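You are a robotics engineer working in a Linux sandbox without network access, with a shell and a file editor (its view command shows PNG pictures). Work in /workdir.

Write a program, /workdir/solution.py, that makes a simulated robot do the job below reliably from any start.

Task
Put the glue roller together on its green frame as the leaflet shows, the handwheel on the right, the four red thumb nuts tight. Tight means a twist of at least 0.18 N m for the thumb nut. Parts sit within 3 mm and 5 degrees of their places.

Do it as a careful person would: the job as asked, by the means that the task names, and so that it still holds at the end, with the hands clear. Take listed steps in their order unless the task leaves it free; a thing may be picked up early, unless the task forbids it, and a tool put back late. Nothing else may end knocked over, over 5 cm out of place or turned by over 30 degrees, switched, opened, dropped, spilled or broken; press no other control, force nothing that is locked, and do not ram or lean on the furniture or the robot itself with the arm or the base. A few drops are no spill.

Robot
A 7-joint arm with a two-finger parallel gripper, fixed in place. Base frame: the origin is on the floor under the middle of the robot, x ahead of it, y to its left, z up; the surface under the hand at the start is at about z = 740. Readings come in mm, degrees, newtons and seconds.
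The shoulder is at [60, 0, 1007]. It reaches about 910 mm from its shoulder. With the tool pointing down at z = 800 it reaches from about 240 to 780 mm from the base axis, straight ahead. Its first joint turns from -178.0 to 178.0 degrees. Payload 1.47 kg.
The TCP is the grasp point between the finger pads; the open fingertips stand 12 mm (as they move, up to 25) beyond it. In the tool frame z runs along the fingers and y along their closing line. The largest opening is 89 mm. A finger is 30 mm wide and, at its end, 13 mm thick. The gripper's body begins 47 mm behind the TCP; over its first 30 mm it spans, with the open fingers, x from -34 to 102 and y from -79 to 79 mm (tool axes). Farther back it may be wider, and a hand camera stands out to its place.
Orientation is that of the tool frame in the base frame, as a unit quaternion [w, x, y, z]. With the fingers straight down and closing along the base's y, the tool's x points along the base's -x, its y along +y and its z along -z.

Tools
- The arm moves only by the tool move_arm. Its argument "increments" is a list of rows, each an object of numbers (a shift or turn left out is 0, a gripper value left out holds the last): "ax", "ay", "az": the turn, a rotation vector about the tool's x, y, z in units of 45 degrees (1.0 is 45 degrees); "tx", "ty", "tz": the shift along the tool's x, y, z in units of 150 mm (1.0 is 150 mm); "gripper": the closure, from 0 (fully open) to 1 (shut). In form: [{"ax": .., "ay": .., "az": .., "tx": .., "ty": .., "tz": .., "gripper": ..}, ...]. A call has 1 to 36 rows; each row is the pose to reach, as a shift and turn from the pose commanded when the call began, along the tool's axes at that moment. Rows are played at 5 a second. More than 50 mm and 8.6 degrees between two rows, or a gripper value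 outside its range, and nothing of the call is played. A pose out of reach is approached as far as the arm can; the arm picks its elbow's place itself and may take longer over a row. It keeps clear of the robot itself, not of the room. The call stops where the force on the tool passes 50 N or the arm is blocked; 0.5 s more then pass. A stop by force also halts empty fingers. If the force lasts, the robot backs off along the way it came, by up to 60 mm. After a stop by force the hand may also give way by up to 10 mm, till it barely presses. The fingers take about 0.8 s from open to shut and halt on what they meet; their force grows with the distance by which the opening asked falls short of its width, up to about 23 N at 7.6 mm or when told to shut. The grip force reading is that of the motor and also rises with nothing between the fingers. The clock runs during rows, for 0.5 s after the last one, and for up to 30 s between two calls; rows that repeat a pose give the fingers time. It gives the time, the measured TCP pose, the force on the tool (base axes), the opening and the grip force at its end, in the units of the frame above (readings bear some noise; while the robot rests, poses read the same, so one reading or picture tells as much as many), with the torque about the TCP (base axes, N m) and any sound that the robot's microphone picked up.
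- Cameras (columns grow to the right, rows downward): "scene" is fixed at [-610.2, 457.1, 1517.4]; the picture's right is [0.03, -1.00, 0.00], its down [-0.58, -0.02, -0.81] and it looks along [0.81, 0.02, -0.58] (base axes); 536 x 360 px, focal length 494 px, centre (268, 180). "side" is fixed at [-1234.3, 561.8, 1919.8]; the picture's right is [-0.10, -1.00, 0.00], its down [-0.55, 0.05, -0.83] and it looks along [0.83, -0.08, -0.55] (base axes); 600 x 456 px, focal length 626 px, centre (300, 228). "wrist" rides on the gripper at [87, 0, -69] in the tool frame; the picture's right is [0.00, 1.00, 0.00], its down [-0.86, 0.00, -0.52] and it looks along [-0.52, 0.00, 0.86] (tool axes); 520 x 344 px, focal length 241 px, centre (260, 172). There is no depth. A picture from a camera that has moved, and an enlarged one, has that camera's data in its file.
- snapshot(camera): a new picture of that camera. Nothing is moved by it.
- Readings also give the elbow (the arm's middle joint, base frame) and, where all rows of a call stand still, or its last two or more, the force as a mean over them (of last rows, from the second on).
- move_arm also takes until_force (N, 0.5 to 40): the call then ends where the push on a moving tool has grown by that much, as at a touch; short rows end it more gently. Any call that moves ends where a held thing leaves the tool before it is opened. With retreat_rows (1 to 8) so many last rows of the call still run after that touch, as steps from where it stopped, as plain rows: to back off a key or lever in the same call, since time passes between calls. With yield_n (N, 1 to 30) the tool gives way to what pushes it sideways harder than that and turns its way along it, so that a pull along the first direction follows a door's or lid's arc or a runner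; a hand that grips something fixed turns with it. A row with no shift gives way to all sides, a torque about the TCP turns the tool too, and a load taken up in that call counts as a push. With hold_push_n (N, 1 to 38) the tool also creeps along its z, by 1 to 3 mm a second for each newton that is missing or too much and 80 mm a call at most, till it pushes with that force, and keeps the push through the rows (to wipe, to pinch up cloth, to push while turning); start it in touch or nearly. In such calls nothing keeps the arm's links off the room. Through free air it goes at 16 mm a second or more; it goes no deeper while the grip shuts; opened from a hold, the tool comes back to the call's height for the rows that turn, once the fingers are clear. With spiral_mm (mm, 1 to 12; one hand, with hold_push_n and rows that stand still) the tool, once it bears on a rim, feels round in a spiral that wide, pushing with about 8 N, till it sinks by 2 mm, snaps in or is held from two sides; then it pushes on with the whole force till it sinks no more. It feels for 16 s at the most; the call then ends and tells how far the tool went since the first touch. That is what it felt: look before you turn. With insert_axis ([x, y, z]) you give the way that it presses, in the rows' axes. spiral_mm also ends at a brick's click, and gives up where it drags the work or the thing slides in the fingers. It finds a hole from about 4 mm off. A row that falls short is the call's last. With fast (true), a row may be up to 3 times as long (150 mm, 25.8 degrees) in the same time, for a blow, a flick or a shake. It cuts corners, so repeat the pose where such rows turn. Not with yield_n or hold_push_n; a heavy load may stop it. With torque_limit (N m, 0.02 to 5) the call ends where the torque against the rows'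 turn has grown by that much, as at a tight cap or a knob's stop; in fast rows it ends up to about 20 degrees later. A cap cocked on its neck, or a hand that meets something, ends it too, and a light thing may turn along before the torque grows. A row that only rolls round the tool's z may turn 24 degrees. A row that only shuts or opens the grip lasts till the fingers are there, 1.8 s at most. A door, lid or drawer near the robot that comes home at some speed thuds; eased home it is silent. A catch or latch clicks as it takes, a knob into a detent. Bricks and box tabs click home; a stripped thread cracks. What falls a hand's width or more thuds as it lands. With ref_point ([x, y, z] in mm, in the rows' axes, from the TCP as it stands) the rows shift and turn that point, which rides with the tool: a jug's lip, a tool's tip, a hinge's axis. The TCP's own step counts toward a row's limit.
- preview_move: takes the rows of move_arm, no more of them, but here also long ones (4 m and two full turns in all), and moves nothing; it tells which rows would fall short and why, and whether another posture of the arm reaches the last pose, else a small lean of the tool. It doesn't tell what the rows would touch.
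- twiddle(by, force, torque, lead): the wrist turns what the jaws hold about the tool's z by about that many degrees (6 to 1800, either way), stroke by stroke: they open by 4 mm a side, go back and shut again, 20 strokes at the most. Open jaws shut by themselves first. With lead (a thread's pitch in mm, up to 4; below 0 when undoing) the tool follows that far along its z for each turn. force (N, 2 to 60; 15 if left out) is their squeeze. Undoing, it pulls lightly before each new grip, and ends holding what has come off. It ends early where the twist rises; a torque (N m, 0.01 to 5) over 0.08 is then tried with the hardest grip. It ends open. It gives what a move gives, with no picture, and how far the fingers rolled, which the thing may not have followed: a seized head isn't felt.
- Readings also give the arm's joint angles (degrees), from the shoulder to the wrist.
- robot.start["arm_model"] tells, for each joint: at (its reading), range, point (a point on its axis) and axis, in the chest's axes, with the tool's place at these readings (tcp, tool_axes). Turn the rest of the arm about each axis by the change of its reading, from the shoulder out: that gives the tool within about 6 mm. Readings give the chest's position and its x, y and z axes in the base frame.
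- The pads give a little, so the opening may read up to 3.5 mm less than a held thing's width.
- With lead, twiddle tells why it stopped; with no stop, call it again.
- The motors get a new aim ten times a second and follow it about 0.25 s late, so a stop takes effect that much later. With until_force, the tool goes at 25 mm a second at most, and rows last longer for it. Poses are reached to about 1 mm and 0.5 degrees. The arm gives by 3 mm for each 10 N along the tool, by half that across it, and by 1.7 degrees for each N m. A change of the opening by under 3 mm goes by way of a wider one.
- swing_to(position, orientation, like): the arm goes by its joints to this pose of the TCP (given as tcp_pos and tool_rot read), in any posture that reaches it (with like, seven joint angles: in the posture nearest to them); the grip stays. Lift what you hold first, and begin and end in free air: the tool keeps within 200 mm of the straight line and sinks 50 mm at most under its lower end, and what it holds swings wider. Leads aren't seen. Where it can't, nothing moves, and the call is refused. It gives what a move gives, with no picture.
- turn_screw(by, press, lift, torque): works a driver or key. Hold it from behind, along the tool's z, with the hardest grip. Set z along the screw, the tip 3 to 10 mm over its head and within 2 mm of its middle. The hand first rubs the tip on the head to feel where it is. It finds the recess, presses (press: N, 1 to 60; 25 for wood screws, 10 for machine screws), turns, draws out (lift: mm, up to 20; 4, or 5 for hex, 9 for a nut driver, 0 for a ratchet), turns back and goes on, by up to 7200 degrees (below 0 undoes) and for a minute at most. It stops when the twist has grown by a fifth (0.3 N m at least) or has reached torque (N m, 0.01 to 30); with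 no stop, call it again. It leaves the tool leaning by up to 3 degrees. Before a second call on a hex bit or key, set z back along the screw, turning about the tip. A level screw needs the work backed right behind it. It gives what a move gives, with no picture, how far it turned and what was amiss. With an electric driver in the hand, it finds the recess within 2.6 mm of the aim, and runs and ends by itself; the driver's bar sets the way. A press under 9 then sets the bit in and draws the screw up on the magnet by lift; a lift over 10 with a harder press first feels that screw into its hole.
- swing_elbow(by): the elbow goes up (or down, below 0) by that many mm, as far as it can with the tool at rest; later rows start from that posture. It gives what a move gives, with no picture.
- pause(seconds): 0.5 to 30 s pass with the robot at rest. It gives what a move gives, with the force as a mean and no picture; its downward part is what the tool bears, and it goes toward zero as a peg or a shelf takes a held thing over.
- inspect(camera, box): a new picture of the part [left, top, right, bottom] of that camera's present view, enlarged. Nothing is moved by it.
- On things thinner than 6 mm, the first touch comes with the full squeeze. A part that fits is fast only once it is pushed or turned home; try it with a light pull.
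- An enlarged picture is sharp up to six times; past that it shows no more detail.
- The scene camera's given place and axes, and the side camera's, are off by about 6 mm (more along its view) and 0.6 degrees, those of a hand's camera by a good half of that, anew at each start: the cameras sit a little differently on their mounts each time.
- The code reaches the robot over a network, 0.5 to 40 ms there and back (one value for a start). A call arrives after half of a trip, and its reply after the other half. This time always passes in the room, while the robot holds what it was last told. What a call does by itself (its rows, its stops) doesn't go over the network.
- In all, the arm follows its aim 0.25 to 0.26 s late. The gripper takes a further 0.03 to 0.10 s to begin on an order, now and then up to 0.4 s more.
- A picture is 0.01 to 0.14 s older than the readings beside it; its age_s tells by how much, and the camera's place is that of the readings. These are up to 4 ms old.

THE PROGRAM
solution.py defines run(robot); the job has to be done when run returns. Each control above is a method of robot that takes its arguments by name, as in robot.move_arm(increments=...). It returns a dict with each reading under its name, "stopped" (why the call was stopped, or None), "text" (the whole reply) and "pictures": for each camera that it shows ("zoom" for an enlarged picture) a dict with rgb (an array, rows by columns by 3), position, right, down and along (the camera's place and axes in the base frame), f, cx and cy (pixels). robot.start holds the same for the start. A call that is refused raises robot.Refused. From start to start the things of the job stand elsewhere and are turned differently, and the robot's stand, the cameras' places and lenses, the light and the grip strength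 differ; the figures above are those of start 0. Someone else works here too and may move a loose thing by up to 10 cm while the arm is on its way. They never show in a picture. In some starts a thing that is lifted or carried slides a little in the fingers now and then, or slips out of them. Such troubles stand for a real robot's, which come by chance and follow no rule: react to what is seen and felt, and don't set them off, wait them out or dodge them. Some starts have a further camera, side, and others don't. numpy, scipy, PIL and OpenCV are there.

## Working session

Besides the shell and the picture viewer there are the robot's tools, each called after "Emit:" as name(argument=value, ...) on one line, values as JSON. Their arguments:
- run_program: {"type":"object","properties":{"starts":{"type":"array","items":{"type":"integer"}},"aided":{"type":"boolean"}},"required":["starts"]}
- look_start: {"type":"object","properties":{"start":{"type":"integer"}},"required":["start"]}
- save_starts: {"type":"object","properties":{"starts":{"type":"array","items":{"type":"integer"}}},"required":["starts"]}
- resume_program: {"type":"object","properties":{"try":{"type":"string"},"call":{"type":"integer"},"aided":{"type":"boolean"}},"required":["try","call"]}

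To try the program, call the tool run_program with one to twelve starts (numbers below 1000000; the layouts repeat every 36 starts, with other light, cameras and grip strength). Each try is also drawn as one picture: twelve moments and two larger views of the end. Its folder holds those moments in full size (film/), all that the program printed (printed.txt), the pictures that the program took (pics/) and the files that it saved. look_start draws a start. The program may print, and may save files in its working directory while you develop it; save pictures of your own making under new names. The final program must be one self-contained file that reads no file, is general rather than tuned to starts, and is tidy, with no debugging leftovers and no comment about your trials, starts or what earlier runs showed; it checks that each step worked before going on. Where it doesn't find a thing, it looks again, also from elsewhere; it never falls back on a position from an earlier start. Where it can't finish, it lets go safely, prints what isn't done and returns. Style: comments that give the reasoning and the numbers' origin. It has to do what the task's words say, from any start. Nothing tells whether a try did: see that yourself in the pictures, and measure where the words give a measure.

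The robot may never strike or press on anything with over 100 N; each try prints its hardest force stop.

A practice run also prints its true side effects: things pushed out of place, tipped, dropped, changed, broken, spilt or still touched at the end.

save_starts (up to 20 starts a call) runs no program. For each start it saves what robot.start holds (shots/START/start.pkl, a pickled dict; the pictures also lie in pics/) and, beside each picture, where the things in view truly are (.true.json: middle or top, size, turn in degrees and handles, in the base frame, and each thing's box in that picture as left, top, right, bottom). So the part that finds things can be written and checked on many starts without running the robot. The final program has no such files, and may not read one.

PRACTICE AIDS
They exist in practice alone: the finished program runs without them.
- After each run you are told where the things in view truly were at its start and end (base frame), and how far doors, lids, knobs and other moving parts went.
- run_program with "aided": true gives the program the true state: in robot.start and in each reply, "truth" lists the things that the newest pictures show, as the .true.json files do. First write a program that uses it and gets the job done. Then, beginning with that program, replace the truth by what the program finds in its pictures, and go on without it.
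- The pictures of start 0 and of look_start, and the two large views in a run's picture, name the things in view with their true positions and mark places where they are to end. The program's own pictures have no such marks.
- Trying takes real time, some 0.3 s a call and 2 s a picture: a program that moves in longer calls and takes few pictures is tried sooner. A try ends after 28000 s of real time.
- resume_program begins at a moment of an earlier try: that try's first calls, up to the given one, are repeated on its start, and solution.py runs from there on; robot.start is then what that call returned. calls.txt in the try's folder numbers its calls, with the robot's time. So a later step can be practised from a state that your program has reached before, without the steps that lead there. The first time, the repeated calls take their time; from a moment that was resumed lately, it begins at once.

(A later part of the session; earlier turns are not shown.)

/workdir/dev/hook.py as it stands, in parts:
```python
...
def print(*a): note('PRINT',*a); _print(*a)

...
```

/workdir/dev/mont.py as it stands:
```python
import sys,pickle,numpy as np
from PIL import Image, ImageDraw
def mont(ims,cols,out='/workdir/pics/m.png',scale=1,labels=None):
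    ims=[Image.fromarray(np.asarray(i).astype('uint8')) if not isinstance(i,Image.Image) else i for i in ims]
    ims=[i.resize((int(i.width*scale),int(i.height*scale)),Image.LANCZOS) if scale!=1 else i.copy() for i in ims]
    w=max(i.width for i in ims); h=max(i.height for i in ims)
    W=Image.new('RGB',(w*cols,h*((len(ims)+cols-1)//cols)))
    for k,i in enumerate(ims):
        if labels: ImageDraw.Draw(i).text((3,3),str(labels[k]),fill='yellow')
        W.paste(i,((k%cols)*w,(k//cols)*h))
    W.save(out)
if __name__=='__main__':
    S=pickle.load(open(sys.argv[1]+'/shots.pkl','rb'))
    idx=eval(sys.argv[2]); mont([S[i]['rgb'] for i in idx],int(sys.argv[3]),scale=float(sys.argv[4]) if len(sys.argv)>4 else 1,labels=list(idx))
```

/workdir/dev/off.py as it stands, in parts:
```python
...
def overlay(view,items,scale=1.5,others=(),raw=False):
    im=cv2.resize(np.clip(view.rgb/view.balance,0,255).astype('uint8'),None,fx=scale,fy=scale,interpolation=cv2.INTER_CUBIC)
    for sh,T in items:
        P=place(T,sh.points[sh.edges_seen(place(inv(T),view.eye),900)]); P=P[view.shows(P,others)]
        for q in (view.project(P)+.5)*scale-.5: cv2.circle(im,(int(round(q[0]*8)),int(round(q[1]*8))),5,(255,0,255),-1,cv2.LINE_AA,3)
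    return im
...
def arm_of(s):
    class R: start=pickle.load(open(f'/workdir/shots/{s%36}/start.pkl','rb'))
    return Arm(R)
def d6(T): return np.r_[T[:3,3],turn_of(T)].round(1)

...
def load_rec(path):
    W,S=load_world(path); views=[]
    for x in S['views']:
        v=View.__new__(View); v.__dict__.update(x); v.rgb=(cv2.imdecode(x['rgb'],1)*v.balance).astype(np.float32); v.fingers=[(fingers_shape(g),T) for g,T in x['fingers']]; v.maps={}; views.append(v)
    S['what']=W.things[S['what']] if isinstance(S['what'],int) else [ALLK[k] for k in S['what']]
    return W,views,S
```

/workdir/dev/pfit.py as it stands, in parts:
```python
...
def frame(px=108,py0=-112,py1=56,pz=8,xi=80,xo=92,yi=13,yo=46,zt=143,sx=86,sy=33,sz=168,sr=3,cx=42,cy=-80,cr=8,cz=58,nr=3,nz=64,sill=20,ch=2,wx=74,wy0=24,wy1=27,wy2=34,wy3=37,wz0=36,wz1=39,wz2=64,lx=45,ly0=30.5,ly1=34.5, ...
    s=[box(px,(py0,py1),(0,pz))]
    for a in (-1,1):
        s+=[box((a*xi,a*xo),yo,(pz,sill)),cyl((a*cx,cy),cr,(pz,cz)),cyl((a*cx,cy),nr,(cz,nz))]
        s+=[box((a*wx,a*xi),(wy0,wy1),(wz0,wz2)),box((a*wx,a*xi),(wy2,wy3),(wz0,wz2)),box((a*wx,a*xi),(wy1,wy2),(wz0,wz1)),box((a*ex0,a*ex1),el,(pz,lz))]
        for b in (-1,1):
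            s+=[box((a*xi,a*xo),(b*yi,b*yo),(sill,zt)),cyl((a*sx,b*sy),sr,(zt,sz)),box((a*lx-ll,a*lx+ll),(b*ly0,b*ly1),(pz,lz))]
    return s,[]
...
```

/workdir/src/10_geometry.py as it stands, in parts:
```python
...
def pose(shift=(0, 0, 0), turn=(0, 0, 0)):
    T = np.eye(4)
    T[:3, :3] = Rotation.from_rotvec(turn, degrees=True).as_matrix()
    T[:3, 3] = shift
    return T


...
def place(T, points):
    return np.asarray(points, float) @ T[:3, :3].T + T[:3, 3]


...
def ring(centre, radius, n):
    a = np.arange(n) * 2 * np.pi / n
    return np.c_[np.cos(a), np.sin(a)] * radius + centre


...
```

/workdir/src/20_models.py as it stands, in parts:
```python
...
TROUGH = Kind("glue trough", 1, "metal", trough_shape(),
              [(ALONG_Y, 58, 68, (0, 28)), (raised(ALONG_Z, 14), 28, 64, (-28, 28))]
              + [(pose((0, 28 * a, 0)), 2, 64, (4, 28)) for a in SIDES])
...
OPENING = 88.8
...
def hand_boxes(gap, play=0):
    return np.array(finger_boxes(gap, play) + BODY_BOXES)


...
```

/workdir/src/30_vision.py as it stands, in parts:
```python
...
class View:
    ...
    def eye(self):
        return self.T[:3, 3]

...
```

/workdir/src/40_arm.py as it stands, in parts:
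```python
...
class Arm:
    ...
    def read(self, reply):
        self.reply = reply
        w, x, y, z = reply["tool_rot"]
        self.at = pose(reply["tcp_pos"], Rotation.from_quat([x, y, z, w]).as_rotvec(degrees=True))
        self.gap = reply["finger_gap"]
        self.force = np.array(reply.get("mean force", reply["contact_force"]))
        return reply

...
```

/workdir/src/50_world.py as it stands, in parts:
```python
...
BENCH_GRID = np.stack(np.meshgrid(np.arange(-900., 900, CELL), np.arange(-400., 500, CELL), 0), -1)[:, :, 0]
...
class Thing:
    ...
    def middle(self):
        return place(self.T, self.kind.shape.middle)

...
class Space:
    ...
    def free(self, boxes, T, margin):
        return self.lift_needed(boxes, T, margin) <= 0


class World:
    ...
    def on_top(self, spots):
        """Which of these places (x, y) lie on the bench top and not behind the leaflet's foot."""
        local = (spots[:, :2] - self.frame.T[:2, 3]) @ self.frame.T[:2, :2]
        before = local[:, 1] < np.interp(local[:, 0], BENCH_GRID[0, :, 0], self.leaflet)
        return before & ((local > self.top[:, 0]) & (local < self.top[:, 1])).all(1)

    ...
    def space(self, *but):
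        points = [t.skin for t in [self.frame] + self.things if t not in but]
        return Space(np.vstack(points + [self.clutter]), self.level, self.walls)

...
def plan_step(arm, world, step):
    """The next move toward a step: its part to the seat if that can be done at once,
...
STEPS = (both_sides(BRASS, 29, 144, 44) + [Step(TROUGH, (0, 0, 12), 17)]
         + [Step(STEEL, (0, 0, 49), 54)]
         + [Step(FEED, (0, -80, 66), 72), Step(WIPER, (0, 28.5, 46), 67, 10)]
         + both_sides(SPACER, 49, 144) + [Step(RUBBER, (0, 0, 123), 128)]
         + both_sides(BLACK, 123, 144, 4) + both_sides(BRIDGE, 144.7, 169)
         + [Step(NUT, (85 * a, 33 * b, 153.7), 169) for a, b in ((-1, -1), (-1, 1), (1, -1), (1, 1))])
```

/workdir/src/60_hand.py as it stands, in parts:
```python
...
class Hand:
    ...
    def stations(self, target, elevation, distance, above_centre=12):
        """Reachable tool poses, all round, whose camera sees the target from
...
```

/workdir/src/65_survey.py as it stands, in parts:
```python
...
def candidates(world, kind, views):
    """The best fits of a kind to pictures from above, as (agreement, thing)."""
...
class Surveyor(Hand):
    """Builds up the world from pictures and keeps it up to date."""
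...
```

```bash
cd /workdir && ls runs/028_start138 | grep -E "^v0(1|2)" | tr '\n' ' '; cat dev/mm.py dev/mv.py; ls runs/028_start138/film; ls runs/028_start133 | grep rec | head -20 | tr '\n' ' '
```

```text
v010_hold.jpg v011_seat.jpg v012_examine.jpg v013_last.jpg v014_hold.jpg v015_seat.jpg v016_examine.jpg v017_last.jpg v018_hold.jpg v019_seat.jpg v020_examine.jpg v021_last.jpg v022_hold.jpg v023_hold.jpg v024_examine.jpg v025_last.jpg v026_hold.jpg v027_hold.jpg v028_examine.jpg v029_last.jpg # mm.py RUN cols scale s/n ... -> montage of overlays from several starts
import sys,glob; sys.path.insert(0,'/workdir/dev')
from mont import *
mont([Image.open(glob.glob(f"/workdir/runs/{sys.argv[1]}_start{a.split('/')[0]}/v{int(a.split('/')[1]):03d}*")[0]) for a in sys.argv[4:]],int(sys.argv[2]),scale=float(sys.argv[3]))
import glob,sys; sys.path.insert(0,'/workdir/dev')
from mont import *
f=sorted(glob.glob(sys.argv[1]+'/v*.jpg')); f=eval('f'+sys.argv[2]); f=f if isinstance(f,list) else [f]
mont([Image.open(x) for x in f],int(sys.argv[3]),scale=float(sys.argv[4]),labels=[x.split('/')[-1] for x in f])
00_0s.png
01_32s.png
02_130s.png
03_190s.png
04_271s.png
05_390s.png
06_620s.png
07_855s.png
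08_1053s.png
09_1231s.png
10_1518s.png
11_1697s.png
rec000_hold.pkl rec001_hold.pkl rec002_stray.pkl rec003_scan.pkl rec004_scan.pkl rec005_scan.pkl rec006_stray.pkl rec007_stray.pkl rec008_scan.pkl rec009_scan.pkl rec010_stray.pkl rec011_stray.pkl rec012_scan.pkl rec013_scan.pkl rec014_stray.pkl rec015_scan.pkl rec016_stray.pkl rec017_stray.pkl rec018_scan.pkl rec019_stray.pkl 
```

View /workdir/runs/028_start138/film.png

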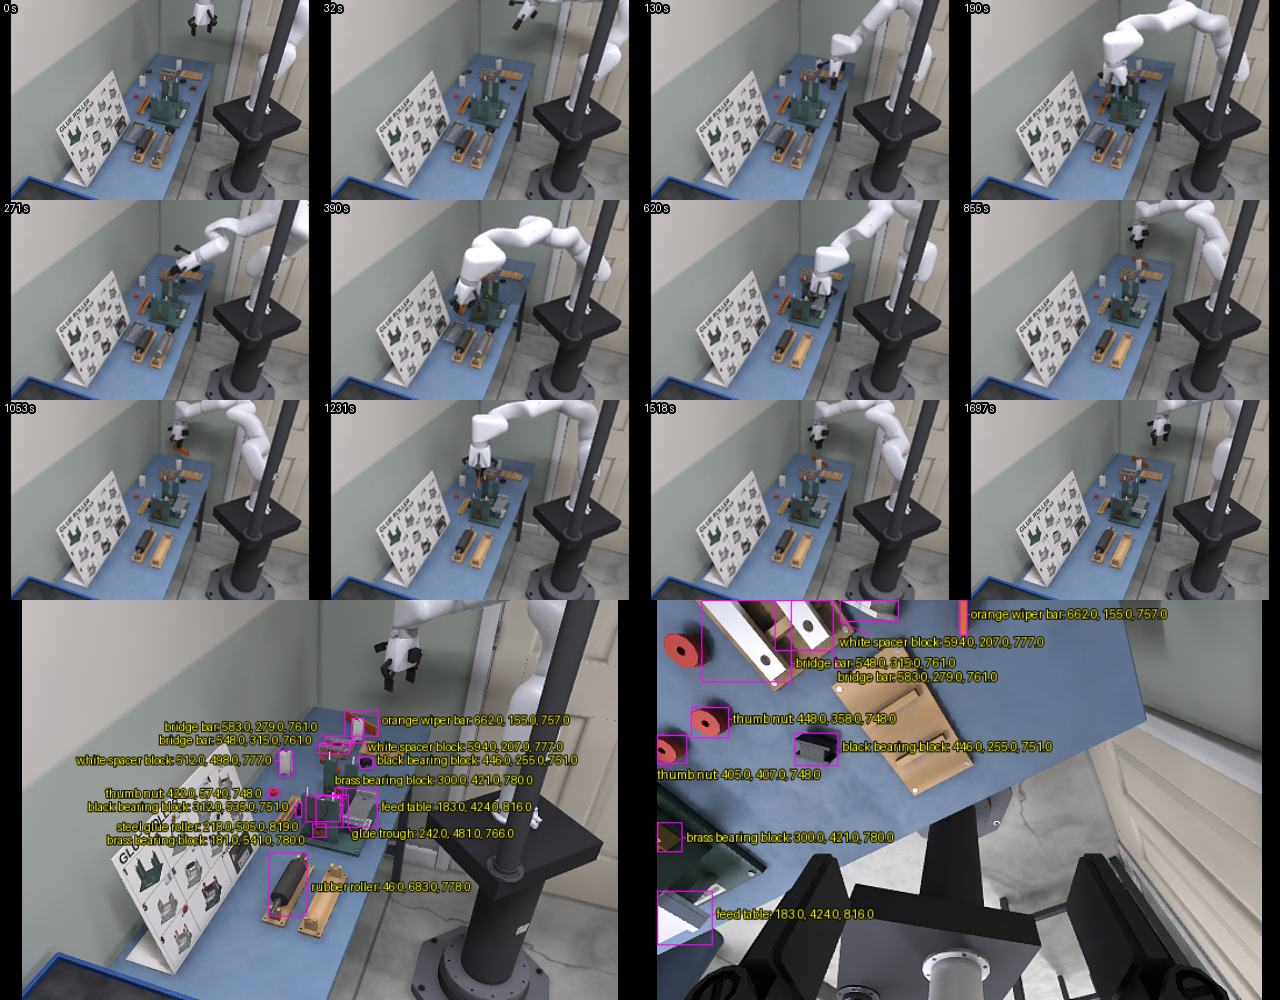

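```bash
cd /workdir && python3 dev/mm.py 028 3 0.85 138/14 138/15 138/18 138/19 138/22 138/26; grep -n "#v\|^==" runs/028_start138/log.txt | sed -n 14,36p | tr '\n' ' '
```

```text
53:#v rec 2 55:#v 8 58:#v 9 59:#v rec 3 61:#v 10 69:#v 11 70:== steel glue roller 465.1 73:#v 12 76:#v 13 77:#v rec 4 79:#v 14 93:#v 15 94:== feed table 570.0 97:#v 16 100:#v 17 101:#v rec 5 103:#v 18 113:#v rec 6 116:#v 19 117:== orange wiper bar 669.7 120:#v 20 123:#v 21 124:#v rec 7 
```

View /workdir/pics/m.png

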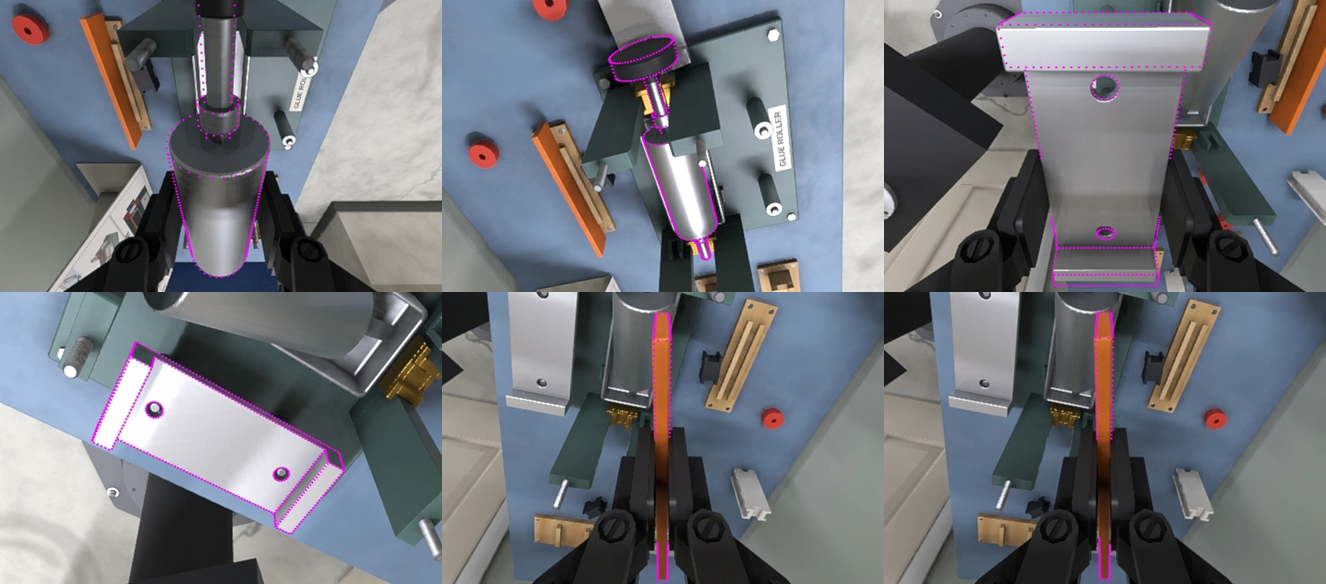

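```bash
cd /workdir && cat > /tmp/t2.py <<'EOF'
exec(open('/workdir/dev/off.py').read())
W,views,S=load_rec('runs/028_start133/rec004_scan.pkl'); arm=arm_of(133); F=W.frame.T
print('shoulder',place(inv(F),arm.shoulder), W.top, [(x,y) for x,y in zip(BENCH_GRID[0,:,0],W.leaflet) if y<1e3][::8])
th=Thing(TROUGH,F@pose((-332,98.7,0),(0,0,2.4))); 
print('on top',W.on_top(th.middle[None]), 'cands',[(round(m,2),d6(inv(F)@t.T)) for m,t in candidates(W,TROUGH,views)])
W.things.append(th)
h=Surveyor.__new__(Surveyor); h.arm=arm; h.world=W; h.held=None
pts=np.vstack([th.skin + d for d in ring((0, 0), 12, 4) @ np.eye(3)[:2]]); target=(pts.min(0)+pts.max(0))/2; near=170+.8*norm(np.ptp(pts,axis=0)); print(near)
sp=W.space()
for el in (85,70,55,40,25):
    print(el,[(len(s:=h.stations(target,el,d)),sum(sp.free(hand_boxes(0,OPENING/2),T,15) for T in s)) for d in (near-80,near,near+70,near+160)])
th.examined=True
t=time.time()
try: p,f=plan_step(arm,W,STEPS[2]); print(f,p.thing.kind.name,p.cost,p.grip.width,d6(inv(F)@p.goal),d6(inv(F)@p.thing.T@p.grip.T))
except Trouble as e: print(e)
print(time.time()-t)
mont([Image.fromarray(overlay(v,[th.body],1)) for v in views[:6]],3,scale=.8)
EOF
timeout 550 python3 /tmp/t2.py
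```

```text
shoulder [ 227.51 -517.13  267.03] [[-616.  616.]
 [-168.  268.]] [(np.float64(-612.0), np.float64(136.0)), (np.float64(-580.0), np.float64(136.0)), (np.float64(-548.0), np.float64(136.0)), (np.float64(-516.0), np.float64(136.0)), (np.float64(-484.0), np.float64(140.0)), (np.float64(-452.0), np.float64(140.0)), (np.float64(-420.0), np.float64(140.0)), (np.float64(-388.0), np.float64(140.0)), (np.float64(-356.0), np.float64(140.0)), (np.float64(-324.0), np.float64(140.0)), (np.float64(-292.0), np.float64(140.0)), (np.float64(-260.0), np.float64(140.0)), (np.float64(-228.0), np.float64(140.0)), (np.float64(-196.0), np.float64(140.0)), (np.float64(-164.0), np.float64(140.0))]
on top [ True] cands [(np.float64(0.87), array([-332.1,   98.9,   -0.2,    0.1,    0. , -177.6]))]
352.67950682000514
85 [(0, 0), (0, 0), (0, 0), (0, 0)]
70 [(0, 0), (0, 0), (0, 0), (0, 0)]
55 [(0, 0), (0, 0), (0, 0), (0, 0)]
40 [(5, np.int64(4)), (5, np.int64(5)), (5, np.int64(5)), (5, np.int64(5))]
25 [(4, np.int64(2)), (5, np.int64(5)), (5, np.int64(4)), (5, np.int64(5))]
False glue trough 17.552380533317923 2 [312. -40.  -0.  -0.   0.  90.] [-281.    72.8   44.4  173.2    3.6  -46.4]
6.384296894073486
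```

```bash
cd /workdir; ls; wc -l src/*; cat build.sh
```

```text
__pycache__
build.sh
dev
pics
runs
shots
solution.py
src
start0
   199 src/10_geometry.py
   196 src/20_models.py
   315 src/30_vision.py
   196 src/40_arm.py
   479 src/50_world.py
   152 src/60_hand.py
   396 src/65_survey.py
   269 src/70_skills.py
   138 src/80_job.py
  2340 total
#!/bin/bash
# usage: build.sh [dev files...]  -> solution.py; with no dev files the logging lines are stripped (final)
cd /workdir
if [ $# = 0 ]; then cat src/*.py | grep -vE '^\s*(note|keep|record)\(' > solution.py; else cat src/*.py "$@" > solution.py; fi
python3 -m py_compile solution.py
```

```bash
cd /workdir; cat src/10_geometry.py src/40_arm.py
```

```text
import itertools
import re
from collections import Counter, namedtuple
from functools import cached_property, lru_cache, reduce

import cv2
import numpy as np
from numpy.linalg import inv, norm
from scipy.ndimage import binary_opening, gaussian_filter, gaussian_filter1d, maximum_filter, median_filter
from scipy.spatial.transform import Rotation


class Failure(Exception):
    """The job can't go on; the text says what was seen or felt."""


class Trouble(Failure):
    """Something did not work out, but another try may."""


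class Lost(Trouble):
    """These things are not where they were believed to be."""

    def __init__(self, things, text):
        super().__init__(text)
        self.things = things


class NoRoom(Lost):
    """By what is believed of these things, no move gets on."""


# ---------------------------------------------------------------- geometry
# Poses are 4 x 4 matrices; lengths are in mm and angles in degrees.

UP = np.array([0, 0, 1.])


def pose(shift=(0, 0, 0), turn=(0, 0, 0)):
    T = np.eye(4)
    T[:3, :3] = Rotation.from_rotvec(turn, degrees=True).as_matrix()
    T[:3, 3] = shift
    return T


def spin(axis, angle):
    return pose(turn=np.eye(3)[axis] * angle)


def raised(T, dz):
    return pose((0, 0, dz)) @ T


def about(point, turn):
    return pose(point) @ turn @ pose(-np.asarray(point))


def turn_of(T):
    return Rotation.from_matrix(T[:3, :3]).as_rotvec(degrees=True)


def place(T, points):
    return np.asarray(points, float) @ T[:3, :3].T + T[:3, 3]


def wrap(angle):
    return (angle + 180) % 360 - 180


def bearing(v):
    return np.degrees(np.arctan2(v[1], v[0]))


def some(rows, n):
    """At most n of the rows, evenly spread."""
    return rows[::len(rows) // n + 1]


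def best_of(scored):
    return max(scored, key=lambda pair: pair[0], default=(0, None))


def ring(centre, radius, n):
    a = np.arange(n) * 2 * np.pi / n
    return np.c_[np.cos(a), np.sin(a)] * radius + centre


class Prism:
    """A convex outline drawn out along one axis. The lengthwise edges of a
    round one show only where they form its silhouette."""

    def __init__(self, outline, span, axis=2, round_=False):
        outline, n = np.array(outline, float), len(outline)
        order = np.roll([0, 1, 2], axis + 1)
        self.corners = np.vstack([np.c_[outline, np.full(n, z)] for z in sorted(span)])[:, order]
        e = np.roll(outline, -1, 0) - outline
        sides = np.c_[e[:, 1], -e[:, 0], np.zeros(n)] / norm(e, axis=1)[:, None]
        self.normals = np.vstack([sides, [[0, 0, -1], [0, 0, 1]]])[:, order]
        self.offsets = (self.corners @ self.normals.T).max(0)
        self.edges = []  # two corners, two faces, silhouette only
        for i in range(n):
            j = (i + 1) % n
            self.edges += [(i, j, i, n, False), (i + n, j + n, i, n + 1, False),
                           (j, j + n, i, j, round_)]


def spans(*sizes):
    """Each size is a (from, to) pair, or a half width about zero."""
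    return np.array([sorted(s) if np.ndim(s) else (-s, s) for s in sizes], float)


def box(x, y, z):
    (x0, x1), (y0, y1), span = spans(x, y, z)
    return Prism([(x0, y0), (x1, y0), (x1, y1), (x0, y1)], span)


def rod(centre, radius, span, axis=2, sides=None):
    return Prism(ring(centre, radius, sides or (32 if radius > 10 else 16)), span, axis, True)


class Shape:
    """Convex solids joined into one body, with points along its edges to
    match pictures and points all over it to keep clear of. A rounded one
    shows no upright edges."""

    def __init__(self, solids, holes=(), step=2.0, rounded=False):
        self.solids = solids
        self.normals = np.vstack([s.normals for s in solids])
        self.offsets = np.concatenate([s.offsets for s in solids])
        self.first = np.cumsum([0] + [len(s.offsets) for s in solids[:-1]])
        corners = np.vstack([s.corners for s in solids])
        self.low, self.high = corners.min(0), corners.max(0)
        self.middle = (self.low + self.high) / 2
        self.corners = np.array(list(itertools.product(*zip(self.low, self.high))))
        rows = []
        for s in solids:
            for i, j, f, g, round_ in s.edges:
                a, e = s.corners[i], s.corners[j] - s.corners[i]
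                n = max(1, int(norm(e) / step))
                rows += [[*(a + e * (k + .5) / n), *(e / norm(e)), *s.normals[f], *s.normals[g], round_]
                         for k in range(n)]
        rows = np.array(rows)
        P, n1, n2 = rows[:, :3], rows[:, 6:9], rows[:, 9:12]
        # Where solids meet flush, their edges are none of the body's. Of the
        # three quadrants round an edge, none (ridge) or two (groove) are filled.
        filled = sum(self.contains(P + .05 * d).astype(int) for d in (n1 - 1.5 * n2, n2 - 1.5 * n1, n1 + n2))
        square = np.abs((n1 * n2).sum(1)) < .2
        groove = square & (filled == 2)
        keep = groove | np.where(square, filled == 0, ~self.contains(P + .05 * (n1 + n2)))
        keep &= np.abs(rows[:, 5]) * rounded < .5
        rims = [[x + r * c, y + r * s, z, -s, c, 0, 0, 0, up, 0, 0, up, False]
                for x, y, z, r, up in holes for c, s in ring((0, 0), 1, 20)]
        rows = np.vstack([rows[keep], np.reshape(rims, (-1, 13))])
        self.points, self.tangents = rows[:, :3], rows[:, 3:6]
        self.n1, self.n2, self.round = rows[:, 6:9], rows[:, 9:12], rows[:, 12] > 0
        self.outward = (self.n1 + self.n2) / (1 + (self.n1 * self.n2).sum(1, keepdims=True))
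        self.groove = np.r_[groove[keep], np.zeros(len(rims), bool)]
        self.skin = self._skin(max(3.0, step))

    def _skin(self, step):
        """Points on the faces, one to a cell of the given size."""
        found = [self.points]
        for s in self.solids:
            low, high = s.corners.min(0), s.corners.max(0)
            axes = [np.linspace(a, b, int((b - a) / step) + 2) for a, b in zip(low, high)]
            grid = np.stack(np.meshgrid(*axes), -1).reshape(-1, 3)
            depth = (grid @ s.normals.T - s.offsets).max(1)
            found.append(grid[(depth < .01) & (depth > -step / 2)])
        found = np.vstack(found)
        return found[np.unique(np.round(found / step), axis=0, return_index=True)[1]]

    def distance(self, points):
        """About how far each point is outside the body; below 0 inside."""
        return np.maximum.reduceat(points @ self.normals.T - self.offsets, self.first, axis=1).min(1)

    def contains(self, points):
        return self.distance(points) < 0

    def first_hit(self, eye, rays):
        """How far each ray goes from eye till it meets the body; a million if it misses."""
        slope = rays @ self.normals.T
        slope[np.abs(slope) < 1e-9] = 1e-9
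        t = (self.offsets - .02 - self.normals @ eye) / slope
        enter = np.maximum.reduceat(np.where(slope < 0, t, 0), self.first, axis=1)
        leave = np.minimum.reduceat(np.where(slope > 0, t, 1e6), self.first, axis=1)
        return np.where(enter < leave, enter, 1e6).min(1)

    def hides(self, eye, points):
        """Which points lie behind the body, seen from eye."""
        length = norm(points - eye, axis=1)
        return self.first_hit(eye, (points - eye) / length[:, None]) < length - .4

    def edges_seen(self, eye, most):
        """Up to `most` of the edge points that show from eye."""
        f1, f2 = [(n * (eye - self.points)).sum(1) > 0 for n in (self.n1, self.n2)]
        i = some(np.flatnonzero(np.where(self.round, f1 != f2, f1 | f2 | self.groove)), most)
        return i[~self.hides(eye, self.points[i])]


# ---------------------------------------------------------------- the arm

DOWN = pose(turn=(0, 180, 0))  # tool pointing down, its camera looking along +x
TWIST_LIMIT = 150              # of the last joint's 175; the rest is for the elbow's own choice
LEAST_BEND = 26                # of the wrist, whose joint reads 11 less; nearly straight, it may flip over
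FOREARM_ROOM = 80              # the wrist's housing reaches 71 mm from its middle
ELBOW_ROOM = 160               # behind the shoulder: the robot's stand is that wide, a wall may be next


Posture = namedtuple("Posture", "stretch twist behind bend")


def dot(a, b):
    return (a * b).sum(-1, keepdims=True)


def across(v, axis):
    """The direction of what is left of v square to the axis."""
    v = v - dot(v, axis) * axis / dot(axis, axis)
    return v / np.sqrt(dot(v, v) + 1e-12)


def heading_and_lean(T):
    """Splits a tool pose into a turn about the vertical and a lean after it."""
    q = Rotation.from_matrix((T @ DOWN)[:3, :3]).as_quat()
    heading = np.degrees(2 * np.arctan2(q[2], q[3]))
    return heading, turn_of(spin(2, -heading) @ T @ DOWN)


def tool_pose(position, heading, lean=(0, 0, 0)):
    return pose(position, (0, 0, heading)) @ pose(turn=lean) @ DOWN


class Arm:
    """Moves the tool along straight lines and keeps track of its aim."""

    def __init__(self, robot):
        self.robot = robot
        self.closure = 0.0
        self.cramped = False  # a move fell short with nothing in its way
        self.read(robot.start)
        self.aim, self.moves = self.at.copy(), 1
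        model = robot.start["arm_model"]
        joints, tcp = np.array(model["point"]), np.array(model["tcp"])
        along = np.array(model["tool_axes"])[2]
        self.shoulder = joints[1] + robot.start["chest position"]
        self.span = norm(joints[3] - joints[1]) + norm(joints[5] - joints[3])
        self.hand_length = (tcp - joints[5]) @ along
        self.wrist_offset = norm(np.cross(tcp - joints[5], along))

    def read(self, reply):
        self.reply = reply
        w, x, y, z = reply["tool_rot"]
        self.at = pose(reply["tcp_pos"], Rotation.from_quat([x, y, z, w]).as_rotvec(degrees=True))
        self.gap = reply["finger_gap"]
        self.force = np.array(reply.get("mean force", reply["contact_force"]))
        return reply

    def skeleton(self, T):
        """At a tool pose, or at each of many, with the elbow on top: where wrist
        and elbow are from the shoulder, and the way from the wrist to the tool's axis."""
        z = T[..., :3, 2]
        hand = T[..., :3, 3] - self.hand_length * z - self.shoulder
        out = across(hand, z)
        # The wrist's offset lies in the plane of forearm and tool axis, and
        # the forearm depends on it in turn: a few rounds settle both.
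        for _ in range(4):
            wrist = hand - self.wrist_offset * out
            bend = np.sqrt(np.maximum(self.span ** 2 - dot(wrist, wrist), 0)) / 2
            elbow = .46 * wrist + across(UP, wrist) * bend  # the upper arm is 46 % of the span
            out = across(wrist - elbow, z)
        return wrist, elbow, out

    def posture(self, T):
        """How far the arm is stretched there (1 is straight), the last joint's angle,
        how far the elbow stands out behind the shoulder, and the wrist's bend."""
        wrist, elbow, out = self.skeleton(T)
        twist = -np.degrees(np.arctan2(dot(out, T[..., :3, 1]), dot(out, T[..., :3, 0])))
        bend = np.degrees(np.arctan2(dot(wrist - elbow, out), dot(wrist - elbow, T[..., :3, 2])))
        return Posture(norm(wrist, axis=-1) / self.span, twist[..., 0], -dot(elbow, across(wrist, UP))[..., 0], bend[..., 0])

    def clears(self, T, space):
        """Whether the forearm is free at a tool pose; it comes low when the tool leans outward."""
        wrist, elbow, _ = self.skeleton(T)
        wrists = [self.shoulder + wrist]
        if self.posture(T).bend < LEAST_BEND + 10:  # nearly straight, the wrist may as well hang under the tool's axis
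            wrists.append(T[:3, 3] - self.hand_length * T[:3, 2] - self.wrist_offset * across(UP, T[:3, 2]))
        return all(space.distance_to_line(w, self.shoulder + elbow) > FOREARM_ROOM for w in wrists)

    def reaches(self, T, ease=0):
        """With ease 1, the limits are those for poses that are only passed through."""
        stretch, twist, behind, bend = self.posture(T)
        return ((.3 < stretch) & (stretch < .985 + .005 * ease) & (np.abs(twist) < TWIST_LIMIT + 12 * ease)
                & (behind < ELBOW_ROOM + 10 * ease) & (bend > 10))

    def turns_freely(self, T):
        return self.reaches(T, ease=1) & (self.posture(T).bend > LEAST_BEND)

    def drawn_in(self, T, by):
        """The pose shifted level toward the shoulder."""
        return pose(by * across(self.shoulder - T[:3, 3], UP)) @ T

    def play(self, path, **options):
        """One move_arm call through these poses; returns why it stopped, if it did."""
        rows = []
        for T in path:
            step = inv(self.aim) @ T
            values = [*step[:3, 3] / 150, *turn_of(step) / 45, self.closure]
            rows.append(dict(zip(("tx", "ty", "tz", "ax", "ay", "az", "gripper"), map(float, values))))
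        length = norm(path[-1][:3, 3] - self.aim[:3, 3])
        stopped = self.read(self.robot.move_arm(increments=rows, **options))["stopped"]
        miss = inv(path[-1]) @ self.at
        if stopped or norm(miss[:3, 3]) > 6 or norm(turn_of(miss)) > 2:
            self.lose_aim()
        elif length > 1 and norm(self.force) < 4:
            # Each move lands about half a millimetre from its aim, at random:
            # a running mean of the misses tells where the aim really is. After
            # a long move, along axes known to 0.2 degrees, the reading tells more.
            self.moves += 1
            share = max(1 / self.moves, .15)
            self.aim = path[-1] @ pose(miss[:3, 3] * np.clip(length / 400, share, 1), turn_of(miss) * share)
        else:
            self.aim = path[-1]
        return stopped

    def lose_aim(self):
        self.aim, self.moves = self.at.copy(), 1

    def line(self, start, goal, stride, swing):
        """Poses on the way to the goal, turning the way round that the last joint allows."""
        (h0, lean0), (h1, lean1) = heading_and_lean(start), heading_and_lean(goal)
        shift, short = goal[:3, 3] - start[:3, 3], wrap(h1 - h0)

        def along(turn, n):
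            return [tool_pose(start[:3, 3] + shift * s, h0 + turn * s, lean0 + (lean1 - lean0) * s)
                    for s in np.arange(1, n + 1) / n]

        def wraps(turn):
            return np.abs(np.diff(self.posture(np.array([start] + along(turn, 12))).twist)).max() > 180

        turn = next((t for t in (short, short - 360, short + 360) if not wraps(t)), short)
        return along(turn, int(max(norm(shift) / stride, (abs(turn) + norm(lean1 - lean0)) / swing)) + 1)

    def move(self, goal, stride=40, swing=8, **options):
        """Goes to the goal in a line; returns why it stopped short, if it did."""
        most = 20 if stride > 5 else 33  # under half a turn to a call keeps the rows' rotation vectors unambiguous
        rows_left = np.inf
        while len(path := self.line(self.aim, goal, stride, swing)) < rows_left:
            rows_left = len(path)
            stopped = self.play(path[:most] + [path[:most][-1]] * 3, **options)
            if stopped or rows_left <= most:
                return stopped
        self.cramped = True
        return "no headway"

    def go(self, goal, **options):
        """A move through free air, which has to arrive."""
        for _ in range(3):
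            stopped = self.move(goal, **options)
            # An arm that lags while its elbow shifts is told as blocked too, but by nothing.
            if stopped and not ("blocked;" in stopped and norm(self.force) < 8):
                raise Trouble(f"the arm was stopped: {stopped}")
            if norm(self.at[:3, 3] - goal[:3, 3]) < 3 and norm(turn_of(inv(goal) @ self.at)) < 1.5:
                return
            self.lose_aim()
        self.cramped = norm(self.force) < 8
        raise Trouble("the arm fell short of a pose")

    def elbow_aside(self):
        wrist = self.at[:3, 3] - self.hand_length * self.at[:3, 2] - self.shoulder
        return abs(np.cross(UP, wrist) @ (self.reply["elbow"] - self.shoulder)) / norm(wrist[:2])

    def raise_elbow(self):
        """Left to itself the elbow drifts to the side, toward the room."""
        if self.elbow_aside() > 70:
            self.read(self.robot.swing_elbow(by=100))
            self.lose_aim()

    def swing_to(self, T):
        """Goes by the joints to a pose with the tool straight down, in the plain posture: all of the arm in one plane."""
        x, y, z, w = Rotation.from_matrix(T[:3, :3]).as_quat()
        like = [bearing(T[:3, 3] - self.shoulder), 0, 0, 90, 0, 90, self.posture(T).twist]
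        self.read(self.robot.swing_to(position=T[:3, 3].tolist(), orientation=[w, x, y, z], like=list(map(float, like))))
        self.cramped = False
        self.lose_aim()

    def fingers(self, gap):
        self.closure = float(np.clip(1 - gap / OPENING, 0, 1))
        self.play([self.aim] * 5)

    def twiddle(self, **options):
        stopped = self.read(self.robot.twiddle(**options))["stopped"]
        self.lose_aim()
        return stopped
```

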